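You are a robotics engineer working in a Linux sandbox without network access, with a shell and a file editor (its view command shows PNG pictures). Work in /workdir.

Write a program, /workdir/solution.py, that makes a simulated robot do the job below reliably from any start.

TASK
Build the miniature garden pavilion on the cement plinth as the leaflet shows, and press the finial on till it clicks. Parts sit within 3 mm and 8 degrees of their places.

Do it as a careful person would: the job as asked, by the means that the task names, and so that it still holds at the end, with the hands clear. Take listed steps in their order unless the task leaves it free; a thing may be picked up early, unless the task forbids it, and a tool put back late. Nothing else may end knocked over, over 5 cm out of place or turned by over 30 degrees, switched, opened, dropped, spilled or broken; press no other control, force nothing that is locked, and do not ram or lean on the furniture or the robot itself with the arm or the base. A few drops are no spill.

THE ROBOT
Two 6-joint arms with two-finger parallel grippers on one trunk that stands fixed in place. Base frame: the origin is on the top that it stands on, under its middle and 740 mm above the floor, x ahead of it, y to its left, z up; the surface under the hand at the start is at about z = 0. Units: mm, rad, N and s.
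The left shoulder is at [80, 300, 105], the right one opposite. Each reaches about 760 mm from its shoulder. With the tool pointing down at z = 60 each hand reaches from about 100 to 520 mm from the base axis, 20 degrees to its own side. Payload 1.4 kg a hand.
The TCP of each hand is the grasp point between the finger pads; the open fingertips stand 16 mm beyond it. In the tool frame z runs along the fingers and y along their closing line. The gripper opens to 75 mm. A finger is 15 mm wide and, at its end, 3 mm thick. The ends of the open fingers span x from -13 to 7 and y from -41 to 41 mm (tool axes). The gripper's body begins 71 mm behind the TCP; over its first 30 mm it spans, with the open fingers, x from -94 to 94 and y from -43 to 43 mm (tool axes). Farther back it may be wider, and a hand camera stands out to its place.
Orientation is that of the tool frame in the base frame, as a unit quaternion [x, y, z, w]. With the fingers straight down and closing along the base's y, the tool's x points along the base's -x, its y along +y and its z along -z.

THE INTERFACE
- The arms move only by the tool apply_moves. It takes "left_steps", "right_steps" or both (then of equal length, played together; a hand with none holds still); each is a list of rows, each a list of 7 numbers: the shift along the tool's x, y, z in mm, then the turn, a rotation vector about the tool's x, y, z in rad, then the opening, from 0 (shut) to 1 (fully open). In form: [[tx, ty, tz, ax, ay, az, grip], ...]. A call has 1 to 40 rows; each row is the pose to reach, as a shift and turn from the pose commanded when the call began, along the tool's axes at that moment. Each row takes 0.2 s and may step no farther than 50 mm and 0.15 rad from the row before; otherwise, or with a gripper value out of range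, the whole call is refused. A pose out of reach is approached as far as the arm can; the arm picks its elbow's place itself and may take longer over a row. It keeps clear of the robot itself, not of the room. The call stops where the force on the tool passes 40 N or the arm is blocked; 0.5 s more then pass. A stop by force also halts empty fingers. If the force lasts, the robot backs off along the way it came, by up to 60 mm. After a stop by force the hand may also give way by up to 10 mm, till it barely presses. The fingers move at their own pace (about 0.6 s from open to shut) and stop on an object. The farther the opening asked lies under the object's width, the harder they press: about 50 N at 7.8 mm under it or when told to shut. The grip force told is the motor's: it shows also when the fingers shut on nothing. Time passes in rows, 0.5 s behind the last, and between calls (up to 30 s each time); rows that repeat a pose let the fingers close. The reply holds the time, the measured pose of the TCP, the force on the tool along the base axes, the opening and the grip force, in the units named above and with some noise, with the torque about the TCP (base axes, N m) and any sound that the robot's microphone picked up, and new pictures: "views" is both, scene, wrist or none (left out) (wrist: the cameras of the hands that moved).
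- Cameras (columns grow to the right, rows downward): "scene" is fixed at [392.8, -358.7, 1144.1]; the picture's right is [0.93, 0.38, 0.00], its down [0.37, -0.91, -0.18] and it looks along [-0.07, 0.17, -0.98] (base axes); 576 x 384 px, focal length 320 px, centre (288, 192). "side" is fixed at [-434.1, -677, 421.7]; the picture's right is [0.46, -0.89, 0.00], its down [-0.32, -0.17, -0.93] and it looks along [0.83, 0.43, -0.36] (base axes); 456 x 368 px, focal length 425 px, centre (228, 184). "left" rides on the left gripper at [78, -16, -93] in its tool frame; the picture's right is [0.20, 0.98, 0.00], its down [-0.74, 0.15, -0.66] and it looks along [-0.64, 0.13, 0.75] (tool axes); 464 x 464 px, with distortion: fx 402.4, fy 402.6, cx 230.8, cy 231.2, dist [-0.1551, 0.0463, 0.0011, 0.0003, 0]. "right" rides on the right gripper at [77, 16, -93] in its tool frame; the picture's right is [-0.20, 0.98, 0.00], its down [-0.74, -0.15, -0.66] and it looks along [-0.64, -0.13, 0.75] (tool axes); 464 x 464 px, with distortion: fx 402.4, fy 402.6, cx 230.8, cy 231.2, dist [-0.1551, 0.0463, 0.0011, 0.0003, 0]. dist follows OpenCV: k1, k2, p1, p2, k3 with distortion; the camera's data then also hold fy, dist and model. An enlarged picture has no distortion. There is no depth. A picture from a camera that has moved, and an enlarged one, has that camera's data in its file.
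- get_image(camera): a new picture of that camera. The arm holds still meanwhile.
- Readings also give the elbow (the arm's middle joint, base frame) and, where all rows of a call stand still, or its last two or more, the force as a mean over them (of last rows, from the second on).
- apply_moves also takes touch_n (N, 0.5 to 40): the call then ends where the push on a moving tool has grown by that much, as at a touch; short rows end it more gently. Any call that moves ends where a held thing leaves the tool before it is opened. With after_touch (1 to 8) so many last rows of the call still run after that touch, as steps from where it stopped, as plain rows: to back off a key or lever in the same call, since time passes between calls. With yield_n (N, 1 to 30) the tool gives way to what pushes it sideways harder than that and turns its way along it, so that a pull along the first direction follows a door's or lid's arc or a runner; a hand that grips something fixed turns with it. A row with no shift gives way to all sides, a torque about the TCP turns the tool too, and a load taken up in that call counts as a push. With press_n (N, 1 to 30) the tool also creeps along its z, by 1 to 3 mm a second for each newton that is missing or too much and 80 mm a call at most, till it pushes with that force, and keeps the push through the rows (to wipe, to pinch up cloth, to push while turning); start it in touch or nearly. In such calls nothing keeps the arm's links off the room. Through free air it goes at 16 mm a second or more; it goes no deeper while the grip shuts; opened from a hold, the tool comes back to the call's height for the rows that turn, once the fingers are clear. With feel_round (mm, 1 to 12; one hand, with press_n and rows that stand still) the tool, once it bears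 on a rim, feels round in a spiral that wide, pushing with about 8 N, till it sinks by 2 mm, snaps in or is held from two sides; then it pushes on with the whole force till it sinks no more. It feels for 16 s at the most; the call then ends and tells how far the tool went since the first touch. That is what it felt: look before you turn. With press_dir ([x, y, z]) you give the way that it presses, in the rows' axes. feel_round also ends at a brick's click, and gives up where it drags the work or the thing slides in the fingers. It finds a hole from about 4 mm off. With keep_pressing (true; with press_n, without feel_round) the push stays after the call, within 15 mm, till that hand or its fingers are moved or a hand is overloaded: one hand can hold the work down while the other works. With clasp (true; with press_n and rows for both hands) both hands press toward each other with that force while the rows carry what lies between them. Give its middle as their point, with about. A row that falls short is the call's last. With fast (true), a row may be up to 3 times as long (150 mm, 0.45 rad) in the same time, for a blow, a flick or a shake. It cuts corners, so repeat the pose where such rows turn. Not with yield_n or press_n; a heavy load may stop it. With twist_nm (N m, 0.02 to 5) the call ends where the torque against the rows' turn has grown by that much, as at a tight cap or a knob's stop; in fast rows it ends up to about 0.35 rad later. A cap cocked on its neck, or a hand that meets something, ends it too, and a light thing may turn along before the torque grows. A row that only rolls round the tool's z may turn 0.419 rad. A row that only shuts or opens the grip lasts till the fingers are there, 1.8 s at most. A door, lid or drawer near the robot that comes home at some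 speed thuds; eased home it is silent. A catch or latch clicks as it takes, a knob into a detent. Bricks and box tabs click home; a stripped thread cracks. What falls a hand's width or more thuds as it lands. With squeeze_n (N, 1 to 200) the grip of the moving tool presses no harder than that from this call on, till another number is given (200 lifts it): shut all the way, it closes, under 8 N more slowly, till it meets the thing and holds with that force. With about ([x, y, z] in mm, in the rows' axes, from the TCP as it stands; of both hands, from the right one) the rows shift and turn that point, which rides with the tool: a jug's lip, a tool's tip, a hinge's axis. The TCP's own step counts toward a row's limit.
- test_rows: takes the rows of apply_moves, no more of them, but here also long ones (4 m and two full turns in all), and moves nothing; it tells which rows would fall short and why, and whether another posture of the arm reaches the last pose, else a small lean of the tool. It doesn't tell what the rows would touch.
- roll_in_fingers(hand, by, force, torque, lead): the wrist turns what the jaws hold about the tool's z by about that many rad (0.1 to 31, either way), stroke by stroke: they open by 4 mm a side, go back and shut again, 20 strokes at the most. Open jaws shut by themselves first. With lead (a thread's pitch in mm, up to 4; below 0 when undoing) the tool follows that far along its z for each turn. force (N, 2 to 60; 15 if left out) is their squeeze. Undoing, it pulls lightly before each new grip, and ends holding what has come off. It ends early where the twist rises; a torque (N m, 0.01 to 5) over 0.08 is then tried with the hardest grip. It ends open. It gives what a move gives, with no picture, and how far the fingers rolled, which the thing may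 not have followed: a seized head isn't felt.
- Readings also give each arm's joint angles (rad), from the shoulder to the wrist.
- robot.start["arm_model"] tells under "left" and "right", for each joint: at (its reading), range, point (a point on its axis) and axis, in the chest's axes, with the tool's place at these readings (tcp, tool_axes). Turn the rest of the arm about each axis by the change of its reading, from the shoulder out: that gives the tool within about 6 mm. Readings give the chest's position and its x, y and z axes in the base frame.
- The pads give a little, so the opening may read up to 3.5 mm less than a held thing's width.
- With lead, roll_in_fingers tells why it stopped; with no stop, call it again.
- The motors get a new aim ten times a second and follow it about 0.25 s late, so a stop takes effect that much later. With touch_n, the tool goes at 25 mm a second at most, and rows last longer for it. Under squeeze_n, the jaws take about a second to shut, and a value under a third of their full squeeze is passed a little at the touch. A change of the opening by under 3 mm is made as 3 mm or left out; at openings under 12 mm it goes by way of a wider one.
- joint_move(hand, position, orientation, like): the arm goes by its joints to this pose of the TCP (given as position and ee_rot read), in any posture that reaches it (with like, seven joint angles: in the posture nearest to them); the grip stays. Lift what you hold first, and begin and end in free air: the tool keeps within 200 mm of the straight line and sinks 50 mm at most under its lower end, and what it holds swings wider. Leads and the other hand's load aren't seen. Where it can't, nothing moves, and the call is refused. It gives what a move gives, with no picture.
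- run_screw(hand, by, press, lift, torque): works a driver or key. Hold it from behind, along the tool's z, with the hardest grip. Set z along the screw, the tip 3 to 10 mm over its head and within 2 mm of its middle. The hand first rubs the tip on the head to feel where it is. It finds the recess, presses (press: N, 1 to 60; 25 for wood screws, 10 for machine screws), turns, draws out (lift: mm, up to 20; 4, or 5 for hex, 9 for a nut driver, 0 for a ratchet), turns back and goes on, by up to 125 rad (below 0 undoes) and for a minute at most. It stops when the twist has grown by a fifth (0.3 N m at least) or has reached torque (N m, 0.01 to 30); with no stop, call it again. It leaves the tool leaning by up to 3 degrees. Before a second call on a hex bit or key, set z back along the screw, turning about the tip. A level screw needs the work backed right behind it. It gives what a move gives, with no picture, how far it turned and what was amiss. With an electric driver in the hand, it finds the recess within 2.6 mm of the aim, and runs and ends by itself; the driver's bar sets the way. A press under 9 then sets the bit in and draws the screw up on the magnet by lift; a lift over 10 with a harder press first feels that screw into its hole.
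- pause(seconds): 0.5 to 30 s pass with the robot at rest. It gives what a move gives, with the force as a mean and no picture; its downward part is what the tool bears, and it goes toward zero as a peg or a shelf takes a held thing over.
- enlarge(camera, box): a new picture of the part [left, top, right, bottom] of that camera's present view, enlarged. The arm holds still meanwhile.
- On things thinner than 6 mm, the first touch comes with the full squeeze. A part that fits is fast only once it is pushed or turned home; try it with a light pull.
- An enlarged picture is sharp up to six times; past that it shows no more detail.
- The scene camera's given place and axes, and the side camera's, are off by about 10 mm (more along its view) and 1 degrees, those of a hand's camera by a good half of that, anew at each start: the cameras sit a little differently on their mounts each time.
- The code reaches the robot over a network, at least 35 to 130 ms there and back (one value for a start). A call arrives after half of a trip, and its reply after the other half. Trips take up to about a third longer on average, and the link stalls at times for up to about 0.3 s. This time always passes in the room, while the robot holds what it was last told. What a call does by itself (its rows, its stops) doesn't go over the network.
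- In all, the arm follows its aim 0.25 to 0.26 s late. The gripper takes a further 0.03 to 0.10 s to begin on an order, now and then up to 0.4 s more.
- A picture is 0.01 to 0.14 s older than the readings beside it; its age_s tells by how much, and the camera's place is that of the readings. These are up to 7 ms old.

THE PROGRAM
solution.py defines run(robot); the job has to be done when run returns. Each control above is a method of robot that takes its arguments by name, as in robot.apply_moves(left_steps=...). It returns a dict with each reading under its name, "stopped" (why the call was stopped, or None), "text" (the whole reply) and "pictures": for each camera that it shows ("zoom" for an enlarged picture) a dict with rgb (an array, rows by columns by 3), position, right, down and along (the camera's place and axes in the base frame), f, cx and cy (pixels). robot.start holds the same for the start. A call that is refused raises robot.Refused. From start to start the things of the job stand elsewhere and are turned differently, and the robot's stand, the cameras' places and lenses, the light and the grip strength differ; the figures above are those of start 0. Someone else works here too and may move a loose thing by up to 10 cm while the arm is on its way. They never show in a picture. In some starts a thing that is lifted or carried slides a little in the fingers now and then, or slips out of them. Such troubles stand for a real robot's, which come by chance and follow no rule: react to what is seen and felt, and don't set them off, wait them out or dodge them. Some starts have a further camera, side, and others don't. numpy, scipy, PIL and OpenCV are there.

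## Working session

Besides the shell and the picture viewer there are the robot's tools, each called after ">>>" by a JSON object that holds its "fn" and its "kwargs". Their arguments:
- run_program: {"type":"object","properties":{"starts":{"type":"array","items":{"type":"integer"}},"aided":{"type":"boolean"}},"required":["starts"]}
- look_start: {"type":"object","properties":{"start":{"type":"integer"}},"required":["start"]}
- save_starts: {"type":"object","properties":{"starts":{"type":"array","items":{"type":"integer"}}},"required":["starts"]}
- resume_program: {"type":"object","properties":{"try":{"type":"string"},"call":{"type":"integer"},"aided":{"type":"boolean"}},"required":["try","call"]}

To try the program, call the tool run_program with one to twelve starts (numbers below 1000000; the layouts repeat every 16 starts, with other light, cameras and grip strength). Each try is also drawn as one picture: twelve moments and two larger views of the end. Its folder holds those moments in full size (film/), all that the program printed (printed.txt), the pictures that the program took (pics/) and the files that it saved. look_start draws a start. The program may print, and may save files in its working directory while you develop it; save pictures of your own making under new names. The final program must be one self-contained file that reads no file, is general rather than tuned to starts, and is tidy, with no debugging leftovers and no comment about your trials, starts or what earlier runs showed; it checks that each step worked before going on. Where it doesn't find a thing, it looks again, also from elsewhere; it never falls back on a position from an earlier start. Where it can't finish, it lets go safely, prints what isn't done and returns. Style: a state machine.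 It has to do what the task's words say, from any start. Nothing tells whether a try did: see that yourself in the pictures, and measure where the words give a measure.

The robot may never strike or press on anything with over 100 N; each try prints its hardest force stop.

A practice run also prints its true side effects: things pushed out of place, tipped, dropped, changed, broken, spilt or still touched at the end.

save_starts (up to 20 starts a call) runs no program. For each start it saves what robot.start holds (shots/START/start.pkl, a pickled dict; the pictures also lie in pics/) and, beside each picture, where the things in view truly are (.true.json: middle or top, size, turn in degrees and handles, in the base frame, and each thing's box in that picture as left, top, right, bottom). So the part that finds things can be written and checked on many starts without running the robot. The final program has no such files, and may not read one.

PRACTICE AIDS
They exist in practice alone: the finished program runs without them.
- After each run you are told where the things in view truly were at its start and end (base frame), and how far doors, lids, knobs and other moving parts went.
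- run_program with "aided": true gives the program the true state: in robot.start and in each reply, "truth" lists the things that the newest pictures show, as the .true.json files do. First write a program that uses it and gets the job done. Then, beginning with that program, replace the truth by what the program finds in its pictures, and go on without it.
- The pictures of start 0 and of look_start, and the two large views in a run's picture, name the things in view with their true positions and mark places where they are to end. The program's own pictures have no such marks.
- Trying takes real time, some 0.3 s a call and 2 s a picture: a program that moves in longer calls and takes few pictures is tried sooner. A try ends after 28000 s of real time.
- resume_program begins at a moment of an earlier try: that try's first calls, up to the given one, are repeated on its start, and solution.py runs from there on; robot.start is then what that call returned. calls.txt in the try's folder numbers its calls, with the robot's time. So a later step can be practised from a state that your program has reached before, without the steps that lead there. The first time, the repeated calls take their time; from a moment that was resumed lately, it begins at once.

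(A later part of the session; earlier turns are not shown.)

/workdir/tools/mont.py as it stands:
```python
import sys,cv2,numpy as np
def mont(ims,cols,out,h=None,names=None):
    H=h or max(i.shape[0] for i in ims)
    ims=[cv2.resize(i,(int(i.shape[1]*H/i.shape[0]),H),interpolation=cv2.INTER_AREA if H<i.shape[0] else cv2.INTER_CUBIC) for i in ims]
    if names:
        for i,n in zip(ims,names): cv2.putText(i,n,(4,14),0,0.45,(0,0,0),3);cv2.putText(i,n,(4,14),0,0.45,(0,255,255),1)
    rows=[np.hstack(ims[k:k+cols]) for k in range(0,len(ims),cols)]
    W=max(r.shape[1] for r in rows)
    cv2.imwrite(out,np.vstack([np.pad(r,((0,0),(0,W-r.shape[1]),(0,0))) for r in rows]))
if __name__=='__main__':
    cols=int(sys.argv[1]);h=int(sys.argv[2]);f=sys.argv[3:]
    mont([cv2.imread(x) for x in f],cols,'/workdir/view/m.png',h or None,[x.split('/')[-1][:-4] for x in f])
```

View /workdir/view/m.png

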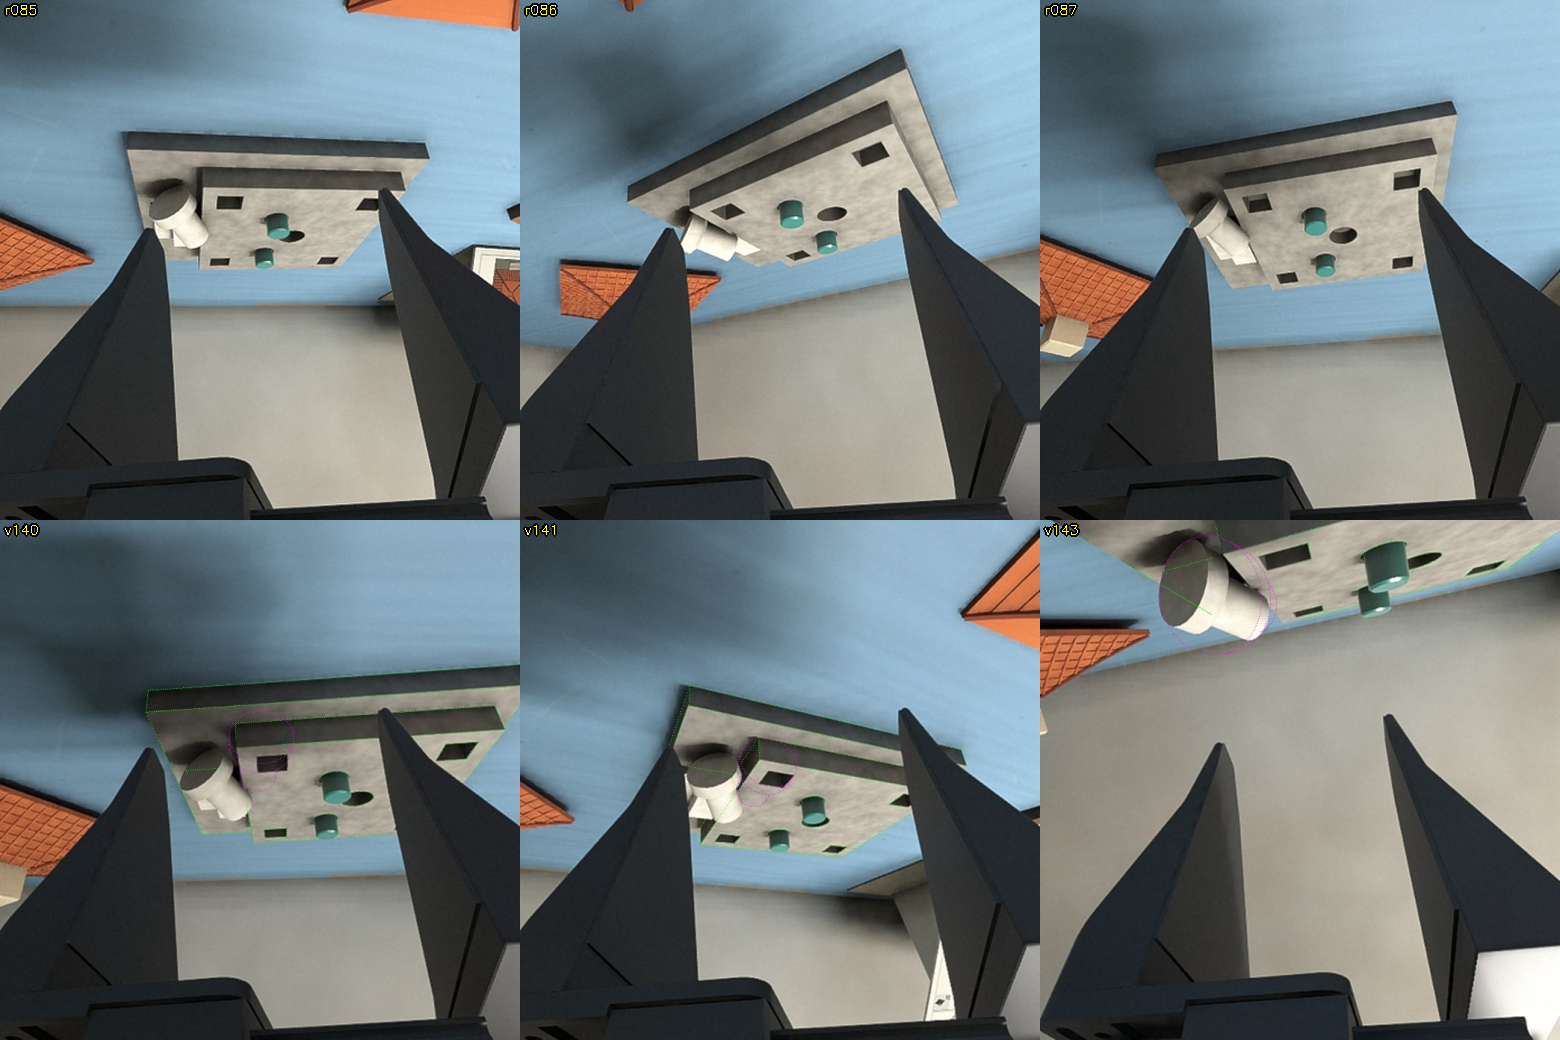

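```bash
cd /workdir; sed -n 526,600p runs/055_start170/dev.txt | cut -c1-180; echo; sed -n 448,560p runs/055_start172/dev.txt | cut -c1-180 | grep -v "picture moved"
```

```text
 622     v174 parts holder m0.91 n65 s1 (-0.0 0.3 0.1 0.0 0.0 -0.0)
 622     v174 grooved post m0.76 n247 s1 (0.0 -0.0 0.2 -0.1 0.0 0.2)
 622   around (0.5 -1.3 0.6 0.2 0.3 0.4) runups 1
 623   grip 0 15.4
 625   INJECT grooved post grasp at (144.1 432.8 34.5)
 625 >> grasp: the left arm was stopped: the held thing left the tool
 625 [recover] t=724 call=705 rss 450
 626   grip 0 0.0
 627 [trace] t=729 call=708 rss 450
 627   grip 75.0 75.0
 628 [survey] t=730 call=709 rss 450
 636     v176 leaflet m0.76 n227 s26 (-2.0 -6.1 5.3 0.7 0.5 0.3)
 636     v176 plinth m0.86 n432 s0 (-0.1 0.1 -0.0 0.0 0.0 -0.0)
 636     v176 parts holder m0.95 n95 s0 (0.6 -0.5 0.1 -0.0 0.0 0.1)
 636     v176 large roof m0.87 n215 s0 (-0.2 0.3 0.7 -0.0 0.0 0.0)
 636     v176 beam frame m0.90 n261 s0 (-0.0 -0.1 0.2 0.0 -0.0 0.0)
 636     v176 small roof m0.93 n129 s0 (0.0 0.0 0.1 0.0 0.0 -0.0)
 637     v176 finial m0.50 n25 s0 (0.0 0.0 0.1 -0.1 -0.0 -0.0)
 640    find grooved post False  
 647     v178 leaflet m0.94 n123 s2 (-3.1 -1.4 -0.2 0.1 0.0 -0.3)
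 648     v178 plinth m0.90 n193 s0 (-0.0 0.0 0.0 -0.0 0.0 -0.0)
 648     v178 parts holder m0.89 n151 s1 (0.1 -0.3 0.5 -0.1 0.0 -0.0)
 648     v178 large roof m0.87 n215 s0 (-0.1 0.2 0.4 -0.0 0.0 -0.0)
 648     v178 beam frame m0.92 n233 s0 (-0.0 -0.1 0.2 0.0 -0.0 0.0)
 648     v178 small roof m0.92 n129 s0 (0.0 0.0 0.1 0.0 0.0 -0.0)
 648     v178 finial m0.53 n24 s0 (0.0 0.1 0.1 0.0 -0.0 0.0)
 656     v178 grooved post m0.88 n84 s5 (-0.5 3.2 0.9 9.8 0.2 3.5)
 656    find grooved post True (137.4 385.4 26.5) yaw -87 lean 90
 656 [choose] t=753 call=734 rss 450
 663   errand grooved post left tilt 0 hold (0.0 0.0 76.0) cost 12.8 drop 0 place (50.0 50.0 18.0)
 663 [pick] t=753 call=750 rss 450
 664   grip 38 38.0
 667     v179 parts holder m0.95 n106 s3 (-0.6 1.0 0.6 0.1 0.0 -0.1)
 667     v179 grooved post False m0.45 n97 (0.81 0.44)
 667 >> pick: the grooved post is not where it was
 667 [recover] t=773 call=754 rss 450
 669 [survey] t=777 call=756 rss 450
 680     v181 leaflet m0.74 n229 s12 (0.7 -4.8 2.2 0.2 0.3 0.6)
 680     v181 plinth m0.85 n431 s0 (-0.1 0.1 -0.2 -0.0 0.0 -0.0)
 680     v181 parts holder m0.95 n95 s0 (0.0 -0.0 -0.0 0.0 0.0 0.0)
 680     v181 large roof m0.87 n215 s0 (-0.1 0.2 0.4 -0.0 0.0 -0.0)
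 680     v181 beam frame m0.91 n261 s0 (0.0 -0.1 0.1 0.0 0.0 -0.0)
 680     v181 small roof m0.93 n129 s0 (-0.0 -0.0 0.0 0.0 0.0 0.0)
 681     v181 finial m0.47 n24 s0 (0.0 0.0 0.1 -0.0 -0.0 -0.0)
 681    find grooved post False  
 681    find grooved post False  
 691     v183 leaflet m0.93 n123 s2 (-1.9 -0.2 -0.0 0.1 0.0 -0.4)
 691     v183 plinth m0.90 n192 s0 (-0.0 -0.0 0.0 -0.0 0.0 -0.0)
 691     v183 parts holder m0.89 n151 s1 (0.1 -0.2 0.3 -0.0 0.0 0.0)
 691     v183 large roof m0.87 n215 s0 (-0.1 0.1 0.3 -0.0 0.0 -0.0)
 691     v183 beam frame m0.92 n235 s0 (0.0 -0.0 0.1 0.0 -0.0 0.0)
 691     v183 small roof m0.94 n128 s0 (0.0 0.0 0.1 0.0 0.0 0.0)
 692     v183 finial m0.47 n24 s0 (0.0 0.0 0.0 0.0 -0.0 0.0)
 692     v183 grooved post False m0.35 n8 (0.34 0.80)
 692    find grooved post False  
 692    find grooved post False  
 701     v185 leaflet m0.88 n142 s6 (2.1 -0.1 -0.3 0.3 0.0 -0.3)
 701     v185 plinth m0.86 n431 s0 (-0.1 0.0 -0.2 0.0 0.0 -0.0)
 701     v185 parts holder m0.86 n100 s0 (0.0 -0.1 0.1 -0.0 0.0 0.0)
 701     v185 large roof m0.88 n215 s0 (-0.1 0.1 0.2 -0.0 0.0 -0.0)
 702     v185 beam frame m0.89 n151 s0 (0.0 -0.1 0.1 0.0 -0.0 -0.0)
 702     v185 small roof m0.94 n128 s0 (-0.0 0.0 0.0 0.0 0.0 0.0)
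 702     v185 finial False m0.54 n24 (1.00 0.56)
 702    find grooved post False  
 702    find grooved post False  
 704     v186 finial m0.71 n66 s0 (0.1 0.1 0.1 -0.1 -0.1 0.0)
 704    find finial True (302.1 78.0 7.0) yaw -38 lean 97
 711     v188 leaflet m0.73 n229 s12 (0.7 -3.7 1.7 0.2 0.3 0.4)
 711     v188 plinth m0.84 n22 s0 (-0.0 0.0 -0.0 0.0 -0.0 -0.0)
 711     v188 parts holder m0.90 n190 s0 (0.0 -0.1 0.2 -0.0 0.0 0.0)
 711     v188 large roof m0.90 n165 s0 (-0.0 0.0 0.2 -0.0 0.0 -0.0)
 711     v188 beam frame m0.91 n261 s0 (-0.0 -0.0 0.1 0.0 -0.0 0.0)
 711     v188 small roof m0.91 n128 s0 (-0.0 0.0 0.0 0.0 0.0 0.0)
 712     v188 finial m0.50 n24 s0 (-0.0 0.1 0.1 -0.1 -0.0 -0.0)
 712     v188 grooved post False m0.39 n26 (0.86 0.77)

 376   around (1.3 -0.7 0.1 0.2 0.0 0.1) runups 3
 377   grip 0 15.2
 378   INJECT grooved post grasp at (161.8 70.5 32.2)
 379 >> grasp: the right arm was stopped: the held thing left the tool
 379 [recover] t=493 call=370 rss 445
 380   grip 0 0.0
 381 [trace] t=497 call=373 rss 445
 381   grip 75.0 75.1
 383     v158 parts holder m0.92 n171 s1 (0.4 1.1 -0.5 -0.1 -0.0 -0.2)
 395     v158 grooved post m0.76 n81 s4 (1.1 -4.3 -0.7 -5.3 -3.7 -4.8)
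 395    find grooved post True (170.4 110.2 30.0) yaw 76 lean 84
 397     v159 parts holder m0.94 n145 s1 (-0.4 -0.4 -0.1 -0.0 -0.0 0.2)
 398     v159 grooved post False m0.21 n85 (0.89 0.25)
 399     v159 grooved post m0.82 n129 s4 (-4.2 -2.2 -3.1 7.9 3.8 0.2)
 399    find grooved post True (139.9 109.5 46.4) yaw 31 lean 11
 401     v160 parts holder m0.96 n115 s1 (-0.3 -0.8 0.2 -0.0 0.0 0.1)
 401     v160 grooved post False m0.28 n105 (0.92 0.52)
 401     v160 grooved post m0.80 n109 s2 (2.2 -0.0 -6.9 0.4 3.4 -0.2)
 401    find grooved post True (160.7 77.8 60.8) yaw 101 lean 3
 403     v161 parts holder m0.94 n194 s2 (-0.1 -1.0 -0.1 -0.0 -0.0 0.1)
 404     v161 grooved post m0.84 n146 s2 (-1.0 -2.3 -2.0 -2.8 3.4 0.4)
 404 [choose] t=516 call=382 rss 445
 408 [examine] t=516 call=394 rss 445
 408   grip 75.0 75.1
 410     v162 parts holder m0.86 n145 s1 (0.0 0.5 0.1 0.0 0.0 -0.1)
 410     v162 grooved post m0.82 n199 s3 (-1.3 0.6 -1.5 1.6 2.1 0.7)
 413     v162 reversals ['141/0.86', '141/0.83', '143/0.86', '143/0.87']
 413     v162 grooved post m0.86 n202 s1 (0.2 -0.3 -1.7 -0.5 0.4 -0.4)
 415     v163 parts holder m0.93 n81 s0 (0.1 -0.2 -0.2 -0.0 -0.0 0.0)
 415     v163 grooved post m0.65 n175 s3 (-1.1 -0.7 0.1 -0.9 2.1 1.3)
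 419     v163 reversals ['94/0.68', '98/0.71', '96/0.73', '95/0.69']
 419     v163 grooved post m0.71 n173 s1 (0.9 0.1 -1.8 -0.2 0.5 -1.2)
 421     v164 parts holder m0.91 n186 s0 (0.1 0.4 0.1 0.0 0.0 -0.0)
 421     v164 grooved post m0.84 n208 s1 (-0.4 -0.2 -0.4 0.2 -1.1 0.4)
 426     v164 reversals ['148/0.84', '145/0.81', '146/0.82', '150/0.87']
 427     v164 grooved post m0.84 n210 s3 (0.4 -0.3 -3.7 0.1 0.2 0.4)
 427 [choose] t=531 call=401 rss 445
 432   errand grooved post right tilt 20 hold (0.0 0.0 76.0) cost 8.1 drop 0 place (-50.0 50.0 18.0)
 432 [pick] t=531 call=413 rss 445
 432   grip 38 38.1
 434     v165 parts holder m0.93 n37 s0 (-0.2 -0.1 0.1 -0.0 0.0 -0.0)
 434     v165 grooved post m0.72 n134 s0 (-0.2 -0.4 -0.1 -0.1 -0.1 0.1)
 435     v166 parts holder m0.95 n36 s0 (-0.0 -0.2 0.0 -0.0 0.0 0.0)
 435     v166 grooved post m0.74 n171 s0 (-0.1 -0.2 -0.1 0.1 -0.1 0.1)
 437     v167 parts holder m0.89 n31 s0 (-0.2 -0.0 0.2 0.0 0.0 0.0)
 437     v167 grooved post m0.70 n194 s1 (0.1 0.2 0.4 -0.0 -0.0 -0.0)
 438      runup (-0.19 -0.25 0.59 -0.29 -0.05 -0.27) (1.2 -1.4 -0.9)
 439     v168 parts holder m0.96 n30 s0 (0.0 0.0 -0.0 0.0 -0.0 0.0)
 439     v168 grooved post m0.82 n185 s1 (0.0 -0.1 0.2 0.1 0.1 -0.3)
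 440      runup (0.05 -0.18 0.78 -0.43 0.10 0.30) (-0.6 -1.5 -2.4)
 441     v169 parts holder m0.89 n31 s0 (-0.2 0.0 0.1 0.0 0.0 0.0)
 441     v169 grooved post m0.71 n186 s1 (-0.2 -0.3 0.0 0.1 -0.0 0.1)
 442      runup (0.12 0.51 -0.87 0.56 0.04 0.01) (-0.5 1.4 0.3)
 442     v170 parts holder m0.96 n28 s0 (-0.1 0.0 0.1 0.0 0.0 0.0)
 442     v170 grooved post m0.73 n192 s1 (-0.0 -0.3 0.0 0.1 0.0 0.0)
 442   around (-1.3 0.1 0.0 0.0 0.2 -0.0) runups 3
 443   grip 0 15.2
 445   INJECT grooved post grasp at (152.2 133.8 54.9)
 446 >> grasp: the right arm was stopped: the held thing left the tool
 446 [recover] t=561 call=431 rss 445
 447   grip 0 0.0
 448 [trace] t=565 call=434 rss 445
 448   grip 75.0 74.7
 451     v171 parts holder m0.83 n138 s0 (-0.4 0.4 -0.1 -0.0 -0.0 -0.2)
 458     v171 grooved post m0.86 n54 s1 (1.1 1.5 0.5 -1.1 1.4 -5.6)
 458    find grooved post True (176.1 103.8 23.9) yaw -112 lean 91
 460     v172 parts holder m0.88 n72 s0 (0.2 -0.4 -0.2 -0.0 -0.0 0.0)
 461     v172 grooved post False m0.07 n73 (0.80 0.06)
 466     v172 grooved post m0.84 n49 s0 (0.2 0.5 -0.3 1.2 0.0 -0.8)
 466    find grooved post True (146.8 107.3 26.0) yaw 109 lean 90
 469     v173 parts holder m0.87 n114 s1 (-0.0 -0.6 0.0 -0.0 -0.0 0.1)
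 469     v173 grooved post False m0.29 n87 (0.89 0.18)
 474     v173 grooved post m0.70 n88 s4 (2.3 4.0 -0.7 5.3 -1.0 6.0)
 474    find grooved post True (175.9 94.2 24.3) yaw 75 lean 89
 476     v174 parts holder m0.86 n157 s1 (-0.1 0.0 -0.6 -0.0 -0.0 0.0)
 477     v174 grooved post False m0.31 n61 (0.72 0.83)
 483     v174 grooved post m0.80 n138 s10 (-0.4 4.1 -9.7 4.2 -8.3 9.7)
 483    find grooved post True (166.3 68.6 57.6) yaw 85 lean 11
 483 [choose] t=589 call=443 rss 445
 486   errand grooved post right tilt 20 hold (0.0 0.0 76.0) cost 8.4 drop 0 place (-50.0 50.0 18.0)
 486 [pick] t=589 call=452 rss 445
 486   grip 38 37.7
 488     v175 parts holder m0.82 n179 s0 (0.3 -0.4 0.1 -0.0 -0.0 0.0)
 488     v175 grooved post False m0.27 n87 (0.35 0.72)
 488 >> pick: the grooved post is not where it was
 488 [recover] t=598 call=455 rss 445
 489 [survey] t=601 call=457 rss 445
 499     v177 leaflet m0.88 n154 s6 (-0.2 -0.1 3.4 0.2 0.3 0.0)
 499     v177 plinth m0.84 n477 s4 (-0.1 -0.9 -1.4 0.0 0.1 -0.0)
 499     v177 parts holder m0.84 n214 s0 (-0.1 -0.0 0.3 -0.0 0.0 -0.0)
 499     v177 large roof m0.93 n216 s0 (0.1 0.2 0.4 -0.0 -0.0 0.0)
 499     v177 beam frame m0.91 n275 s0 (0.0 -0.1 0.3 0.0 -0.0 -0.0)
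 499     v177 small roof m0.87 n133 s0 (-0.0 0.0 -0.0 0.0 0.0 0.0)
 500     v177 finial False m0.40 n24 (1.00 0.41)
 500     v177 grooved post False m0.15 n39 (0.57 0.70)
 505    find grooved post False  
 507     v178 finial m0.71 n63 s0 (0.2 0.0 -0.1 -0.4 -0.0 -0.0)
 507    find finial True (180.2 -531.4 7.0) yaw -74 lean 97
 516     v180 leaflet m0.86 n153 s0 (0.1 -0.1 0.6 0.0 0.1 -0.0)
 516     v180 plinth m0.84 n477 s2 (-0.1 -0.3 -1.0 0.0 0.0 -0.0)
 516     v180 parts holder m0.85 n214 s0 (-0.0 -0.0 0.1 -0.0 0.0 -0.0)
 517     v180 large roof m0.93 n216 s0 (0.1 0.1 0.3 -0.0 -0.0 0.0)
 517     v180 beam frame m0.91 n275 s0 (0.0 -0.1 0.2 0.0 -0.0 -0.0)
 517     v180 small roof m0.88 n132 s0 (-0.0 -0.0 -0.0 0.0 0.0 0.0)
 519     v180 finial False m0.41 n24 (1.00 0.41)
 519     v180 grooved post False m0.20 n42 (0.58 0.69)
 527    find grooved post False  
 529     v181 finial m0.71 n63 s0 (0.1 0.0 -0.1 -0.5 -0.0 -0.1)
 529    find finial True (180.2 -531.4 7.0) yaw -74 lean 97
 537     v183 leaflet m0.86 n153 s0 (0.1 -0.1 0.4 0.0 0.1 -0.0)
 537     v183 plinth m0.83 n477 s2 (-0.1 -0.2 -0.8 0.0 0.0 -0.0)
```

```bash
cd /workdir; cat src/35_vision*
```

```text
# ----------------------------------------------------------------------------
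# Vision: a shape's pose is found by laying its edges on those of a picture.
# ----------------------------------------------------------------------------

def told_pose(picture):
    return pose(nearest_rotation(np.array([picture[k] for k in ("right", "down", "along")], float).T), picture["position"])


class Camera(Frame):
    """cast: by how much its colours are off, going by the blue of the table top in its first picture."""
    BLUE = np.array([-0.245, -0.135])

    def __init__(self, belief, parent, local, covariance, picture):
        super().__init__(belief, parent, local, covariance)
        logs = np.log(cv2.blur(np.ascontiguousarray(picture["rgb"]), (5, 5)).reshape(-1, 3) + 8.0)
        off = -np.diff(logs[logs[:, 1] > 4.3]) - self.BLUE
        blue = off[(np.abs(off) < 0.16).all(1)]
        self.cast = np.median(blue, 0) if len(blue) > 0.03 * len(logs) else np.zeros(2)


class View:
    """A picture without distortion, taken by a camera."""
    MARGIN = 60

    def __init__(self, picture, camera):
        self.camera, self.f, self.centre = camera, picture["f"], np.array([picture["cx"], picture["cy"]]) - 0.5
        self.rgb = np.ascontiguousarray(picture["rgb"])
        self.size = np.array(self.rgb.shape[1::-1])
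        self.image = cv2.GaussianBlur(np.log(self.rgb.astype(np.float32) + 25), (0, 0), 0.8)
        self.grain = float(np.median(np.linalg.norm(self.image[2::3, ::3] - self.image[:-2:3, ::3], axis=2))) / 2
        self._coarse, self._masks = {}, {}

    @cached_property
    def colours(self):
        """Each pixel's hue in degrees, its saturation and its brightness."""
        rgb = cv2.GaussianBlur(self.rgb.astype(np.float32), (0, 0), 0.8)
        red, green, blue = cv2.split(np.log(rgb + 8))
        saturation, hue = cv2.cartToPolar(red - green - float(self.camera.cast[0] + 0.01),
                                          green - blue - float(self.camera.cast[1] + 0.06), angleInDegrees=True)
        return hue, saturation, rgb[..., 1]

    def mask(self, colour):
        if colour not in self._masks:
            self._masks[colour] = colour.mask(self).astype(np.float32)
        return self._masks[colour]

    def project(self, points):
        """The pixels of points that are given in the camera's frame."""
        return points[..., :2] / np.maximum(points[..., 2:], 1.0) * self.f + self.centre

    def at(self, image, points):
        """What an image of this view holds at these points of the room; 0 outside of it."""
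        pixels = self.project(carry(inverse(self.camera.T), np.atleast_2d(points))).astype(np.float32)
        pixels = pixels.reshape(len(pixels), -1, 2)
        return cv2.remap(image, pixels, None, cv2.INTER_LINEAR).reshape(np.shape(points)[:-1])

    def contains(self, pixels, border=4):
        return ((pixels > border) & (pixels < self.size - 1 - border)).all(-1)

    def edge_offsets(self, pixels, normals, reach):
        """For each pixel: how far along its normal edges of the same direction lie, and how sure each is."""
        steps = np.arange(-reach - 2, reach + 3)
        along = normals[:, ::-1] * [1, -1]
        strips = []
        for side in -2, 0, 2:
            at = (pixels[:, None] + normals[:, None] * steps[:, None] + side * along[:, None]).astype(np.float32)
            strips.append(cv2.remap(self.image, at[..., 0], at[..., 1], cv2.INTER_LINEAR, borderMode=cv2.BORDER_REPLICATE))
        mean = sum(strips) / 3
        across = np.linalg.norm(mean[:, 2:] - mean[:, :-2], axis=2) / 2
        lengthwise = np.linalg.norm(strips[2] - strips[0], axis=2)[:, 2:-2] / 4
        a, b, c = across[:, :-2], across[:, 1:-1], across[:, 2:]
        floor = 0.005 + 1.2 * self.grain
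        peak = (b >= a) & (b > c) & (b > floor) & (lengthwise < 0.5 * b + self.grain)
        offsets = steps[2:-2] + np.clip(0.5 * (a - c) / np.minimum(a - 2 * b + c, -1e-9), -1, 1)
        return offsets, np.where(peak, np.minimum(np.sqrt(b / (5 * floor)), 1), 0)

    def coarse_edges(self, shrink):
        """Smooth maps of the edges in 12 directions, on a grid that is shrink pixels wide."""
        if shrink not in self._coarse:
            small = cv2.resize(self.image, None, fx=1 / shrink, fy=1 / shrink, interpolation=cv2.INTER_AREA)
            gx, gy = cv2.Sobel(small, cv2.CV_32F, 1, 0) / 8, cv2.Sobel(small, cv2.CV_32F, 0, 1) / 8
            maps = []
            for a in np.arange(12) * np.pi / 12:
                across = np.linalg.norm(gx * np.cos(a) + gy * np.sin(a), axis=2)
                along = np.linalg.norm(gy * np.cos(a) - gx * np.sin(a), axis=2)
                edge = np.sqrt(np.clip((across - 1.5 * along - 0.5 * self.grain) / 0.08, 0, 1))
                maps.append(cv2.GaussianBlur(edge, (0, 0), 0.8) - 0.7 * cv2.GaussianBlur(edge, (0, 0), 4))
            self._coarse[shrink] = np.pad(np.array(maps, np.float32), [(0, 0)] + [(self.MARGIN, self.MARGIN)] * 2)
        return self._coarse[shrink]


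class Sight:
    """A shape in a view. T: its pose in the camera's frame, expected with this covariance.
    beside, before: (shape, pose, halo) of what may hide it, in its own frame and in the camera's."""
    EDGE_NOISE = 1.5

    def __init__(self, view, shape, T, covariance, beside=(), before=()):
        self.view, self.shape, self.beside, self.before = view, shape, beside, before
        self.T, self.expected, self.covariance, self.firmness = T, T, covariance, np.linalg.inv(covariance)

    def showing(self, points):
        """Which of these points of the shape the camera can see."""
        back, seen = inverse(self.T), carry(self.T, points)
        keep = np.flatnonzero(self.view.contains(self.view.project(seen)) & (seen[:, 2] > 15))
        covers = [(self.shape, np.eye(4), -0.12), *self.beside] + [(s, back @ T, halo) for s, T, halo in self.before]
        for shape, T, halo in covers:
            into = inverse(T)
            keep = keep[~shape.hides(carry(into, points[keep]), carry(into, back[:3, 3]), halo)]
        return keep

    def sample(self, step=5.0):
        """Spreads points over the edges that show."""
        lines = self.shape.edges(inverse(self.T)[:3, 3])
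        ends = self.view.project(carry(self.T, lines))
        span = np.linalg.norm(ends[:, 1] - ends[:, 0], axis=1) + 1e-9
        marks = np.r_[0, np.cumsum(np.minimum(span, 1500) * (carry(self.T, lines)[..., 2] > 15).all(1))]
        at = np.arange(step / 2, marks[-1], step)
        line = np.searchsorted(marks, at) - 1
        points = lines[line, 0] + (lines[line, 1] - lines[line, 0]) * ((at - marks[line]) / np.diff(marks)[line])[:, None]
        keep = self.showing(points)
        self.points = points[keep]
        self.normals = ((ends[:, 1] - ends[:, 0]) / span[:, None])[line[keep], ::-1] * [-1, 1]
        return len(keep)

    def pixels(self):
        return self.view.project(carry(self.T, self.points))

    def rates(self, directions):
        """How the points move along these picture directions as the pose changes."""
        Q = carry(self.T, self.points)
        g = np.c_[directions, -(directions * Q[:, :2]).sum(1) / Q[:, 2]] * self.view.f / Q[:, 2:] @ self.T[:3, :3]
        return np.c_[g, np.cross(self.points, g)]

    def refine(self, widths):
        """Fits the pose to ever nearer edges. support: the share of the shape's edges that the picture bears out."""
        self.support, self.information, self.pull = 0.0, np.zeros((6, 6)), np.zeros(6)
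        for width in widths:
            if self.sample() < 6:
                return
            start, rows = self.pixels(), np.arange(len(self.points))
            offsets, sureness = self.view.edge_offsets(start, self.normals, int(2.5 * width) + 1)
            for last in False, False, False, False, True:
                left = offsets - ((self.pixels() - start) * self.normals).sum(1)[:, None]
                weights = sureness / (1 + (left / width) ** 2) ** 2
                best, J = weights.argmax(1), self.rates(self.normals)
                weighted = J.T * weights[rows, best] / max(self.EDGE_NOISE, width) ** 2
                self.information, self.pull = weighted @ J, weighted @ left[rows, best]
                if not last:
                    self.T = nudge(self.T, np.linalg.solve(self.information + self.firmness,
                                                           self.pull + self.firmness @ gap(self.T, self.expected)))
            self.support = float((sureness / (1 + (left / 1.6) ** 2) ** 2).max(1).mean())

    @property
    def strain(self):
        off = gap(self.expected, self.T)
        return float(off @ self.firmness @ off)

    def shares(self, colour):
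        """How much of what faces the camera is in sight, and how much of that has this colour."""
        skin = self.shape.skin
        seen = skin[self.showing(skin)]
        if len(seen) < 3:
            return 0.0, 0.0
        facing = (~self.shape.hides(skin, inverse(self.T)[:3, 3])).sum()
        return len(seen) / facing, float(self.view.at(self.view.mask(colour), carry(self.view.camera.T @ self.T, seen)).mean())

    def is_of(self, colour):
        """Whether the shape is there: by its edges alone, or by them and its colour."""
        return self.merit > 0.62 or self.merit > 0.45 and self.shares(colour)[1] > 0.2

    def apartness(self, colour):
        """How much of what lies right around the shape has another colour."""
        outline = cv2.convexHull(self.view.project(carry(self.T, self.shape.corners)).astype(np.int32))
        ring = cv2.fillConvexPoly(cv2.polylines(np.zeros(self.view.size[::-1], np.uint8), [outline], True, 1, 16), outline, 0)
        return 1 - cv2.mean(self.view.mask(colour), ring)[0]

    def guesses(self, draws):
        """Poses that lay the shape's edges on edges of the picture, each with its score, the best first."""
        if self.sample(7.0) < 8:
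            return []
        keep = np.linspace(0, len(self.points) - 1, min(len(self.points), 200)).astype(int)
        self.points, self.normals = self.points[keep], self.normals[keep]
        pixels, C = self.pixels(), self.covariance
        J = np.stack([self.rates(np.tile(d, (len(keep), 1))) for d in np.eye(2)], 1)
        slide = J.mean(0)
        S = slide @ C @ slide.T + np.eye(2)
        gain = C @ slide.T @ np.linalg.inv(S)
        shrink = 3 if np.ptp(pixels, axis=0).max() > 130 else 2
        reach = np.minimum(np.ceil(3 * np.sqrt(np.diag(S)) / shrink), View.MARGIN - 2).astype(int) + 1
        grid = np.stack(np.meshgrid(*[np.arange(-r, r + 1) for r in reach]), -1)
        unlikely = 0.004 * np.einsum("...i,ij,...j", grid * shrink, np.linalg.inv(S), grid * shrink)
        windows = np.lib.stride_tricks.sliding_window_view(self.view.coarse_edges(shrink), grid.shape[:2], axis=(1, 2))
        layer = np.round(np.arctan2(self.normals[:, 1], self.normals[:, 0]) * 12 / np.pi).astype(int) % 12
        random, root, found = np.random.default_rng(0), np.linalg.cholesky(C), []
        for k in range(draws):
            later = k > draws // 2
            change = (found[k % 5][1] if later else 0) + root @ random.normal(size=6) * (0.4 if later else 1.1) * (k > 0)
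            change -= gain @ slide @ change
            cells = np.round((pixels + J @ change + 0.5) / shrink - 0.5).astype(int) + View.MARGIN - reach
            cells = np.clip(cells, 0, np.array(windows.shape[2:0:-1]) - 1)
            score = windows[layer, cells[:, 1], cells[:, 0]].mean(0) - unlikely
            best = np.unravel_index(score.argmax(), score.shape)
            found = sorted(found + [(score[best], change + gain @ (grid[best] * shrink))], key=lambda each: -each[0])
        chosen = []
        for score, change in found:
            if all(((J @ (change - other)) ** 2).sum(1).mean() > 9 for _, other in chosen):
                chosen.append((score, change))
        return [(score, nudge(self.T, change)) for score, change in chosen]

    def blur(self):
        """By how many pixels the edges may lie off where they are expected."""
        J = self.rates(self.normals)
        return np.sqrt(np.einsum("ni,ij,nj->", J, self.covariance, J) / len(J))

    @property
    def merit(self):
        return self.support * min(len(self.points) / 12, 1) - 0.003 * self.strain

    @property
    def evidence(self):
        """Unlike merit, this does not gain from a pose in which faint edges would be hidden."""
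        return (self.support - 0.15) * len(self.points)

    def search(self, count=3, draws=50):
        """Finds the pose, from as far as it may be."""
        if self.sample() >= 6 and self.blur() > 1.5:
            tried = []
            for self.T in [self.T] + [T for _, T in self.guesses(draws)[:count]]:
                self.refine((4.0, 2.2, 1.2))
                tried.append((self.merit, self.T))
            self.T = max(tried, key=lambda each: each[0])[1]
        self.refine((1.8, 1.2))
        return self


def box_around(whole, seen, radius):
    """The part of a camera's picture that shows a ball, whose middle is given in the camera's frame."""
    size = np.array(whole["rgb"].shape[1::-1])
    part = size * np.clip(2 * radius * whole["f"] / seen[2] / size.min(), 1 / 8, 1)
    corner = np.clip(seen[:2] / seen[2] * whole["f"] + [whole["cx"], whole["cy"]] - part / 2, 0, size - part)
    return np.r_[corner, corner + part].astype(int).tolist()


def mosaic(whole, tiles, zoom):
    """One sharp picture from enlarged tiles, each matched in brightness to the whole picture."""
    size = tuple(zoom * np.array(whole["rgb"].shape[1::-1]))
    plain = cv2.resize(whole["rgb"], size, interpolation=cv2.INTER_CUBIC)
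    sharp = dict(whole, rgb=plain.copy(), **{key: whole[key] * zoom for key in ("f", "cx", "cy")})
    for tile in tiles:
        scale = sharp["f"] / tile["f"]
        M = np.c_[scale * np.eye(2), [sharp[c] - 0.5 - scale * (tile[c] - 0.5) for c in ("cx", "cy")]]
        laid = cv2.warpAffine(tile["rgb"], M, size, flags=cv2.INTER_CUBIC, borderMode=cv2.BORDER_REPLICATE)
        inside = cv2.warpAffine(np.ones(tile["rgb"].shape[:2], np.uint8), M, size, flags=cv2.INTER_NEAREST) > 0
        gain = np.median((plain[inside][::7] + 1.0) / (laid[inside][::7] + 1.0))
        sharp["rgb"][inside] = np.clip(laid[inside] * gain, 0, 255)
    return sharp
```

```bash
cd /workdir; cd runs/055_start172; python3 ../../tools/mont.py 3 520 v158.jpg v160.jpg v171.jpg v172.jpg v173.jpg v174.jpg; cp ../../view/m.png ../../view/m1.png; cd ../055_start170;  python3 ../../tools/mont.py 3 520 r173.jpg v178.jpg v179.jpg ../055_start169/$(cd ../055_start169; grep -A12 "INJECT large" dev.txt | grep -o "v[0-9]*" | head -1).jpg; sed -n 1480,1500p ../055_start169/dev.txt
```

```text
1066   INJECT large roof bring at (407.3 -304.6 197.2)
1067 >> bring: the right arm was stopped: the held thing left the tool
1067 [recover] t=1540 call=880 rss 452
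1068   grip 0 0.0
1069 [trace] t=1544 call=883 rss 452
1069   grip 75.0 74.9
1070     v398 plinth m0.80 n38 s2 (0.6 0.7 -0.7 0.1 -0.0 0.0)
1072    find large roof False  
1074     v399 plinth m0.69 n266 s2 (-1.0 -0.5 -0.4 -0.1 0.1 -0.0)
1077    find large roof False  
1078     v400 plinth m0.67 n304 s1 (-0.6 0.2 -0.4 0.0 0.1 0.0)
1081    find large roof False  
1083      picture moved (-0.3 -0.8 0.2 0.1 -0.0 0.0)
1084     v401 plinth m0.77 n138 s1 (0.3 -0.8 0.4 -0.1 -0.0 0.0)
1088    find large roof False  
1088 [survey] t=1568 call=892 rss 452
1097     v403 leaflet m0.83 n241 s7 (-0.3 0.3 3.3 0.2 0.2 0.1)
1097     v403 plinth m0.87 n426 s2 (0.5 -0.2 -0.5 -0.0 -0.0 0.0)
1097     v403 parts holder m0.97 n220 s3 (-0.1 1.4 -0.2 -0.0 0.0 -0.3)
1098     v403 small roof m0.78 n94 s1 (-6.3 -6.8 0.1 0.0 0.0 -1.4)
1098     v403 finial m0.45 n27 s0 (0.0 0.0 0.0 0.2 -0.0 0.0)[ WARN:0@0.032] global loadsave.cpp:275 findDecoder imread_('../055_start169/v.jpg'): can't open/read file: check file path/integrity
Traceback (most recent call last):
  File "/workdir/runs/055_start170/../../tools/mont.py", line 12, in <module>
    mont([cv2.imread(x) for x in f],cols,'/workdir/view/m.png',h or None,[x.split('/')[-1][:-4] for x in f])
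    ~~~~^^^^^^^^^^^^^^^^^^^^^^^^^^^^^^^^^^^^^^^^^^^^^^^^^^^^^^^^^^^^^^^^^^^^^^^^^^^^^^^^^^^^^^^^^^^^^^^^^^^^
  File "/workdir/runs/055_start170/../../tools/mont.py", line 4, in mont
    ims=[cv2.resize(i,(int(i.shape[1]*H/i.shape[0]),H),interpolation=cv2.INTER_AREA if H<i.shape[0] else cv2.INTER_CUBIC) for i in ims]
                           ^^^^^^^
AttributeError: 'NoneType' object has no attribute 'shape'
```

View /workdir/view/m1.png

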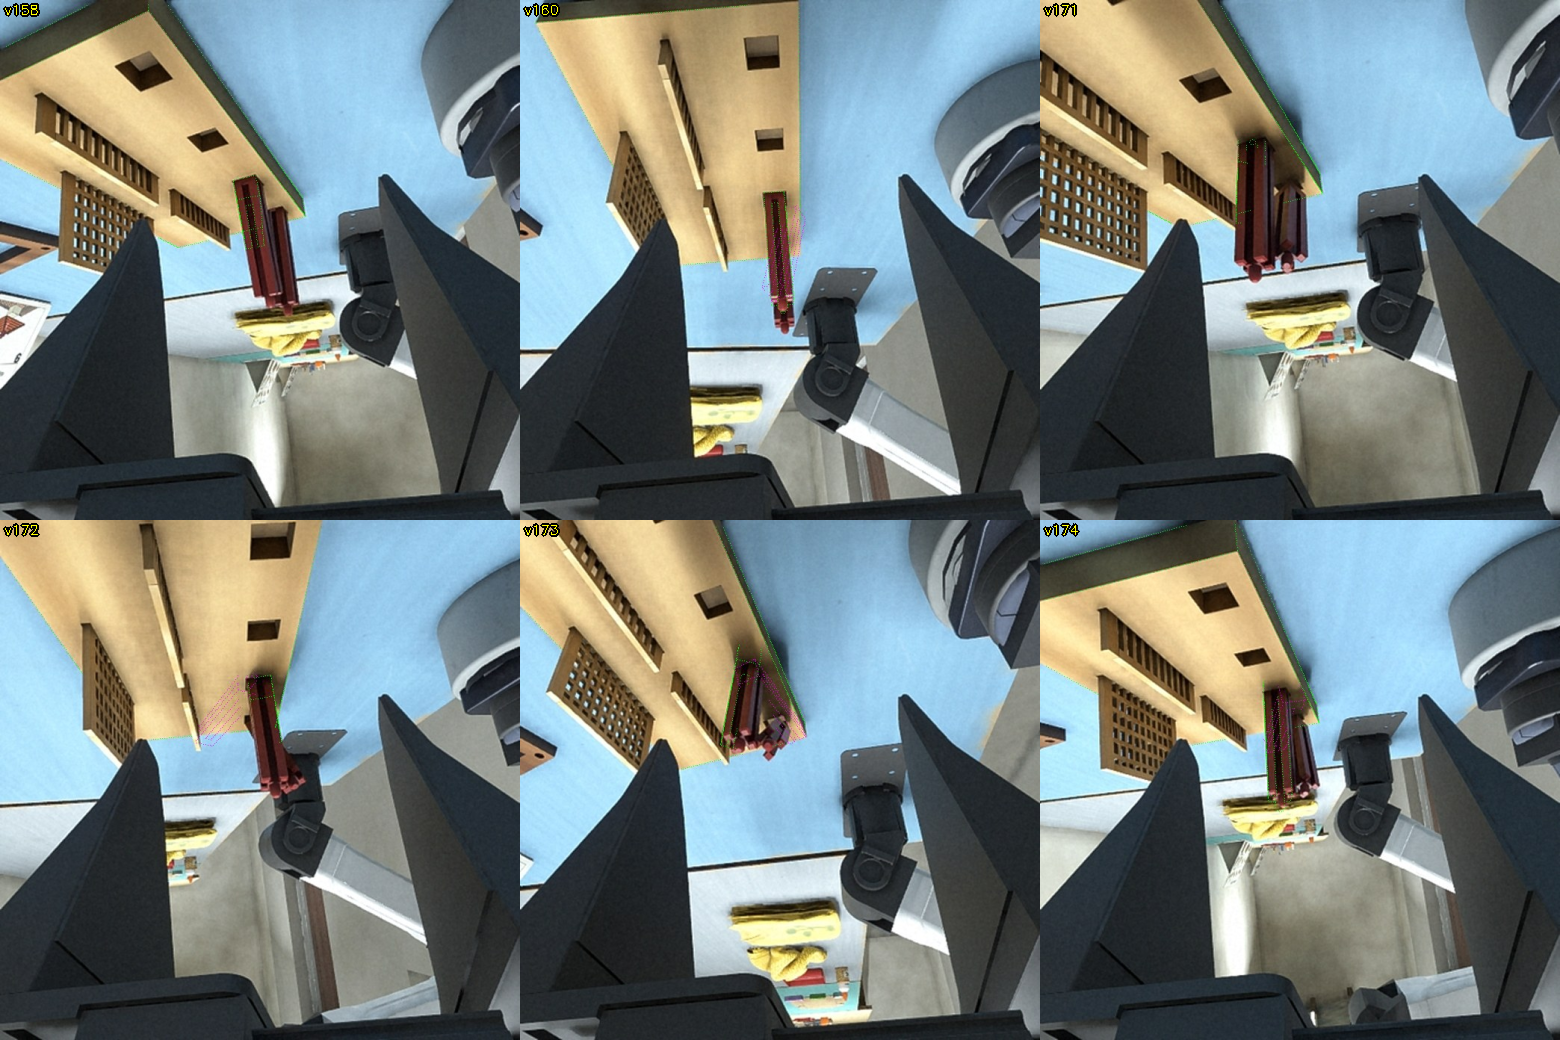

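View /workdir/view/m.png

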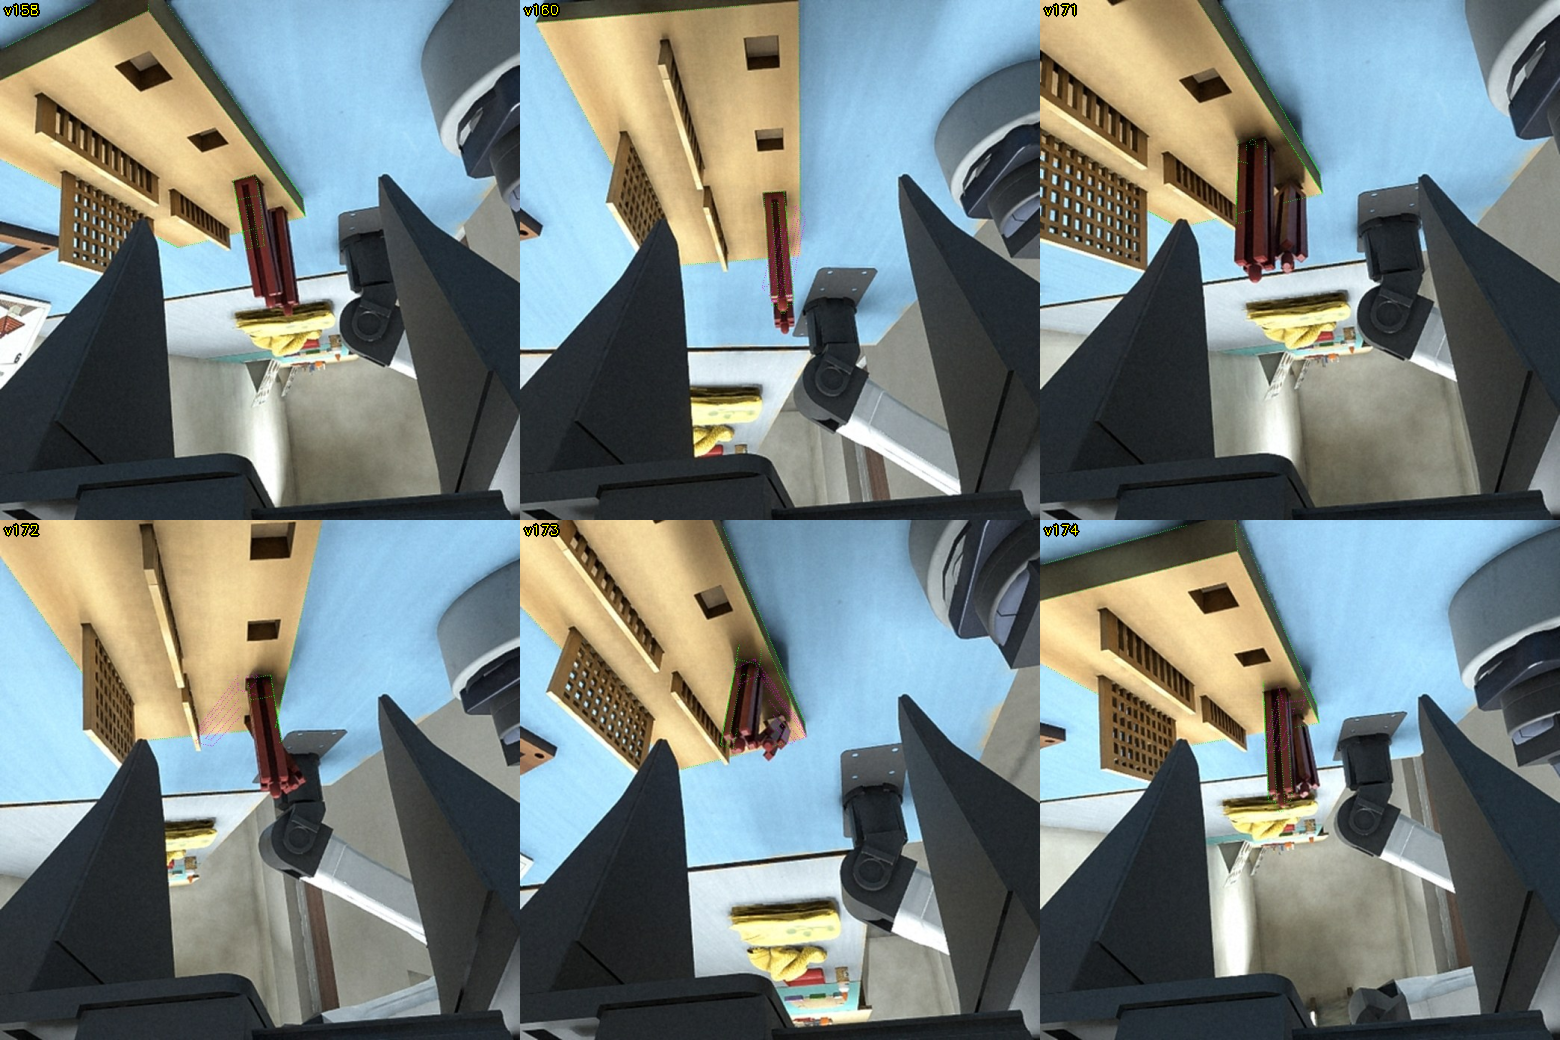

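```bash
cd /workdir; cat tools/slips.py; python3 tools/slips.py 2>&1 | tail -30 | cut -c1-200
```

```text
import glob,re,sys
for d in sorted(glob.glob('runs/0[3-9]*_start*')):
    try: L=open(d+'/dev.txt').read().splitlines()
    except: continue
    if any('INJECT' in l or 'inject' in l for l in L): tag='inj'
    else: tag=''
    st=None;last=None
    for i,l in enumerate(L):
        m=re.search(r'\[(\w+)\] t=',l)
        if m: st=m.group(1)
        m=re.search(r'v\d+ ([a-z ]+) m0',l)
        if m and st in('pick','reach','grasp','bring'): last=m.group(1)
        if '>>' in l and ('left the tool' in l or 'no longer in the fingers' in l):
            nxt=[x.strip() for x in L[i:i+90] if 'find '+str(last)+' True' in x][:1]
            end=[x for x in L[-4:] if '>>' in x]
            print(d[5:],tag,st,last,re.search(r'row \d+',l).group(0) if 'row' in l else '',nxt[0][5:] if nxt else '-', '|',end[-1].split('>>')[1][:40] if end else '')
043_start125 inj bring miniature table  - |  The pavilion is built, and the finial h
047_start140  pick grooved post row 8   find grooved post True (161.7 71.7 60.0) yaw 102 lean 9 |  The pavilion is built, and the finial h
048_start141  recover step block row 5  find step block True (265.6 -70.5 11.4) yaw -95 lean 0 |  Not put in place: step block, drum stoo
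050_start144  pick grooved post row 9   find grooved post True (147.4 -18.2 21.6) yaw 66 lean 80 |  The pavilion is built, and the finial h
050_start146  pick miniature table row 11   find miniature table True (219.3 -413.8 13.5) yaw -52 lean 79 |  The pavilion is built, and the finial h
050_start148  bring finial row 7   find finial True (413.1 -155.8 7.1) yaw 154 lean 97 |  Not put in place: finial
050_start154  bring step block row 7  find step block True (368.2 214.1 10.0) yaw -144 lean 0 |  The pavilion is built, and the finial h
050_start154  bring large roof row 4   find large roof True (462.3 -19.7 32.0) yaw -50 lean 0 |  The pavilion is built, and the finial h
051_start165  bring miniature table row 8   find miniature table True (202.8 -261.4 18.4) yaw -77 lean 180 |  The pavilion is built, and the finial h
055_start169 inj bring miniature table    find miniature table True (387.6 -203.0 44.0) yaw 17 lean 77 |  Not put in place: large roof, small roo
055_start169 inj pick grooved post    find grooved post True (142.7 -78.7 7.7) yaw -86 lean 90 |  Not put in place: large roof, small roo
055_start169 inj bring grooved post    find grooved post True (201.5 -8.0 35.6) yaw 52 lean 81 |  Not put in place: large roof, small roo
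055_start169 inj bring beam frame    find beam frame True (456.9 -78.5 4.1) yaw 8 lean 13 |  Not put in place: large roof, small roo
055_start169 inj bring large roof  - |  Not put in place: large roof, small roo
055_start170 inj bring miniature table    find miniature table True (505.1 165.4 44.0) yaw 136 lean 76 |  Not put in place: grooved post, grooved
055_start170 inj pick grooved post    find grooved post True (137.4 385.4 26.5) yaw -87 lean 90 |  Not put in place: grooved post, grooved
055_start171 inj bring step block    find step block True (384.1 -173.6 10.0) yaw 107 lean 0 |  The pavilion is built, and the finial h
055_start171 inj bring miniature table    find miniature table True (281.2 -260.7 13.5) yaw 10 lean 79 |  The pavilion is built, and the finial h
055_start171 inj pick beam frame    find beam frame True (451.4 62.7 6.0) yaw -6 lean 0 |  The pavilion is built, and the finial h
055_start171 inj bring large roof    find large roof True (524.3 -424.2 35.2) yaw -64 lean 4 |  The pavilion is built, and the finial h
055_start171 inj pick finial     find finial True (263.9 -632.2 7.0) yaw 57 lean 97 |  The pavilion is built, and the finial h
055_start172 inj pick grooved post    find grooved post True (170.4 110.2 30.0) yaw 76 lean 84 |  Not put in place: grooved post, grooved
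055_start172 inj pick grooved post    find grooved post True (176.1 103.8 23.9) yaw -112 lean 91 |  Not put in place: grooved post, grooved
055_start173 inj bring step block   find step block True (297.0 -256.6 10.0) yaw -171 lean 0 |  The pavilion is built, and the finial h
055_start173 inj pick miniature table    find miniature table True (221.7 -212.2 13.5) yaw 17 lean 79 |  The pavilion is built, and the finial h
055_start173 inj pick grooved post    find grooved post True (218.8 98.6 23.1) yaw 72 lean 86 |  The pavilion is built, and the finial h
055_start174 inj bring miniature table    find miniature table True (405.0 -214.6 43.5) yaw -175 lean 84 |  Not put in place: miniature table, groo
055_start175 inj bring beam frame    find beam frame True (437.9 -37.6 6.0) yaw -8 lean 0 |  The pavilion is built, and the finial h
055_start175 inj bring large roof    find large roof True (545.7 -278.3 32.0) yaw -38 lean 0 |  The pavilion is built, and the finial h
055_start175 inj pick finial    find finial True (317.8 -326.0 7.0) yaw -11 lean 97 |  The pavilion is built, and the finial h
```

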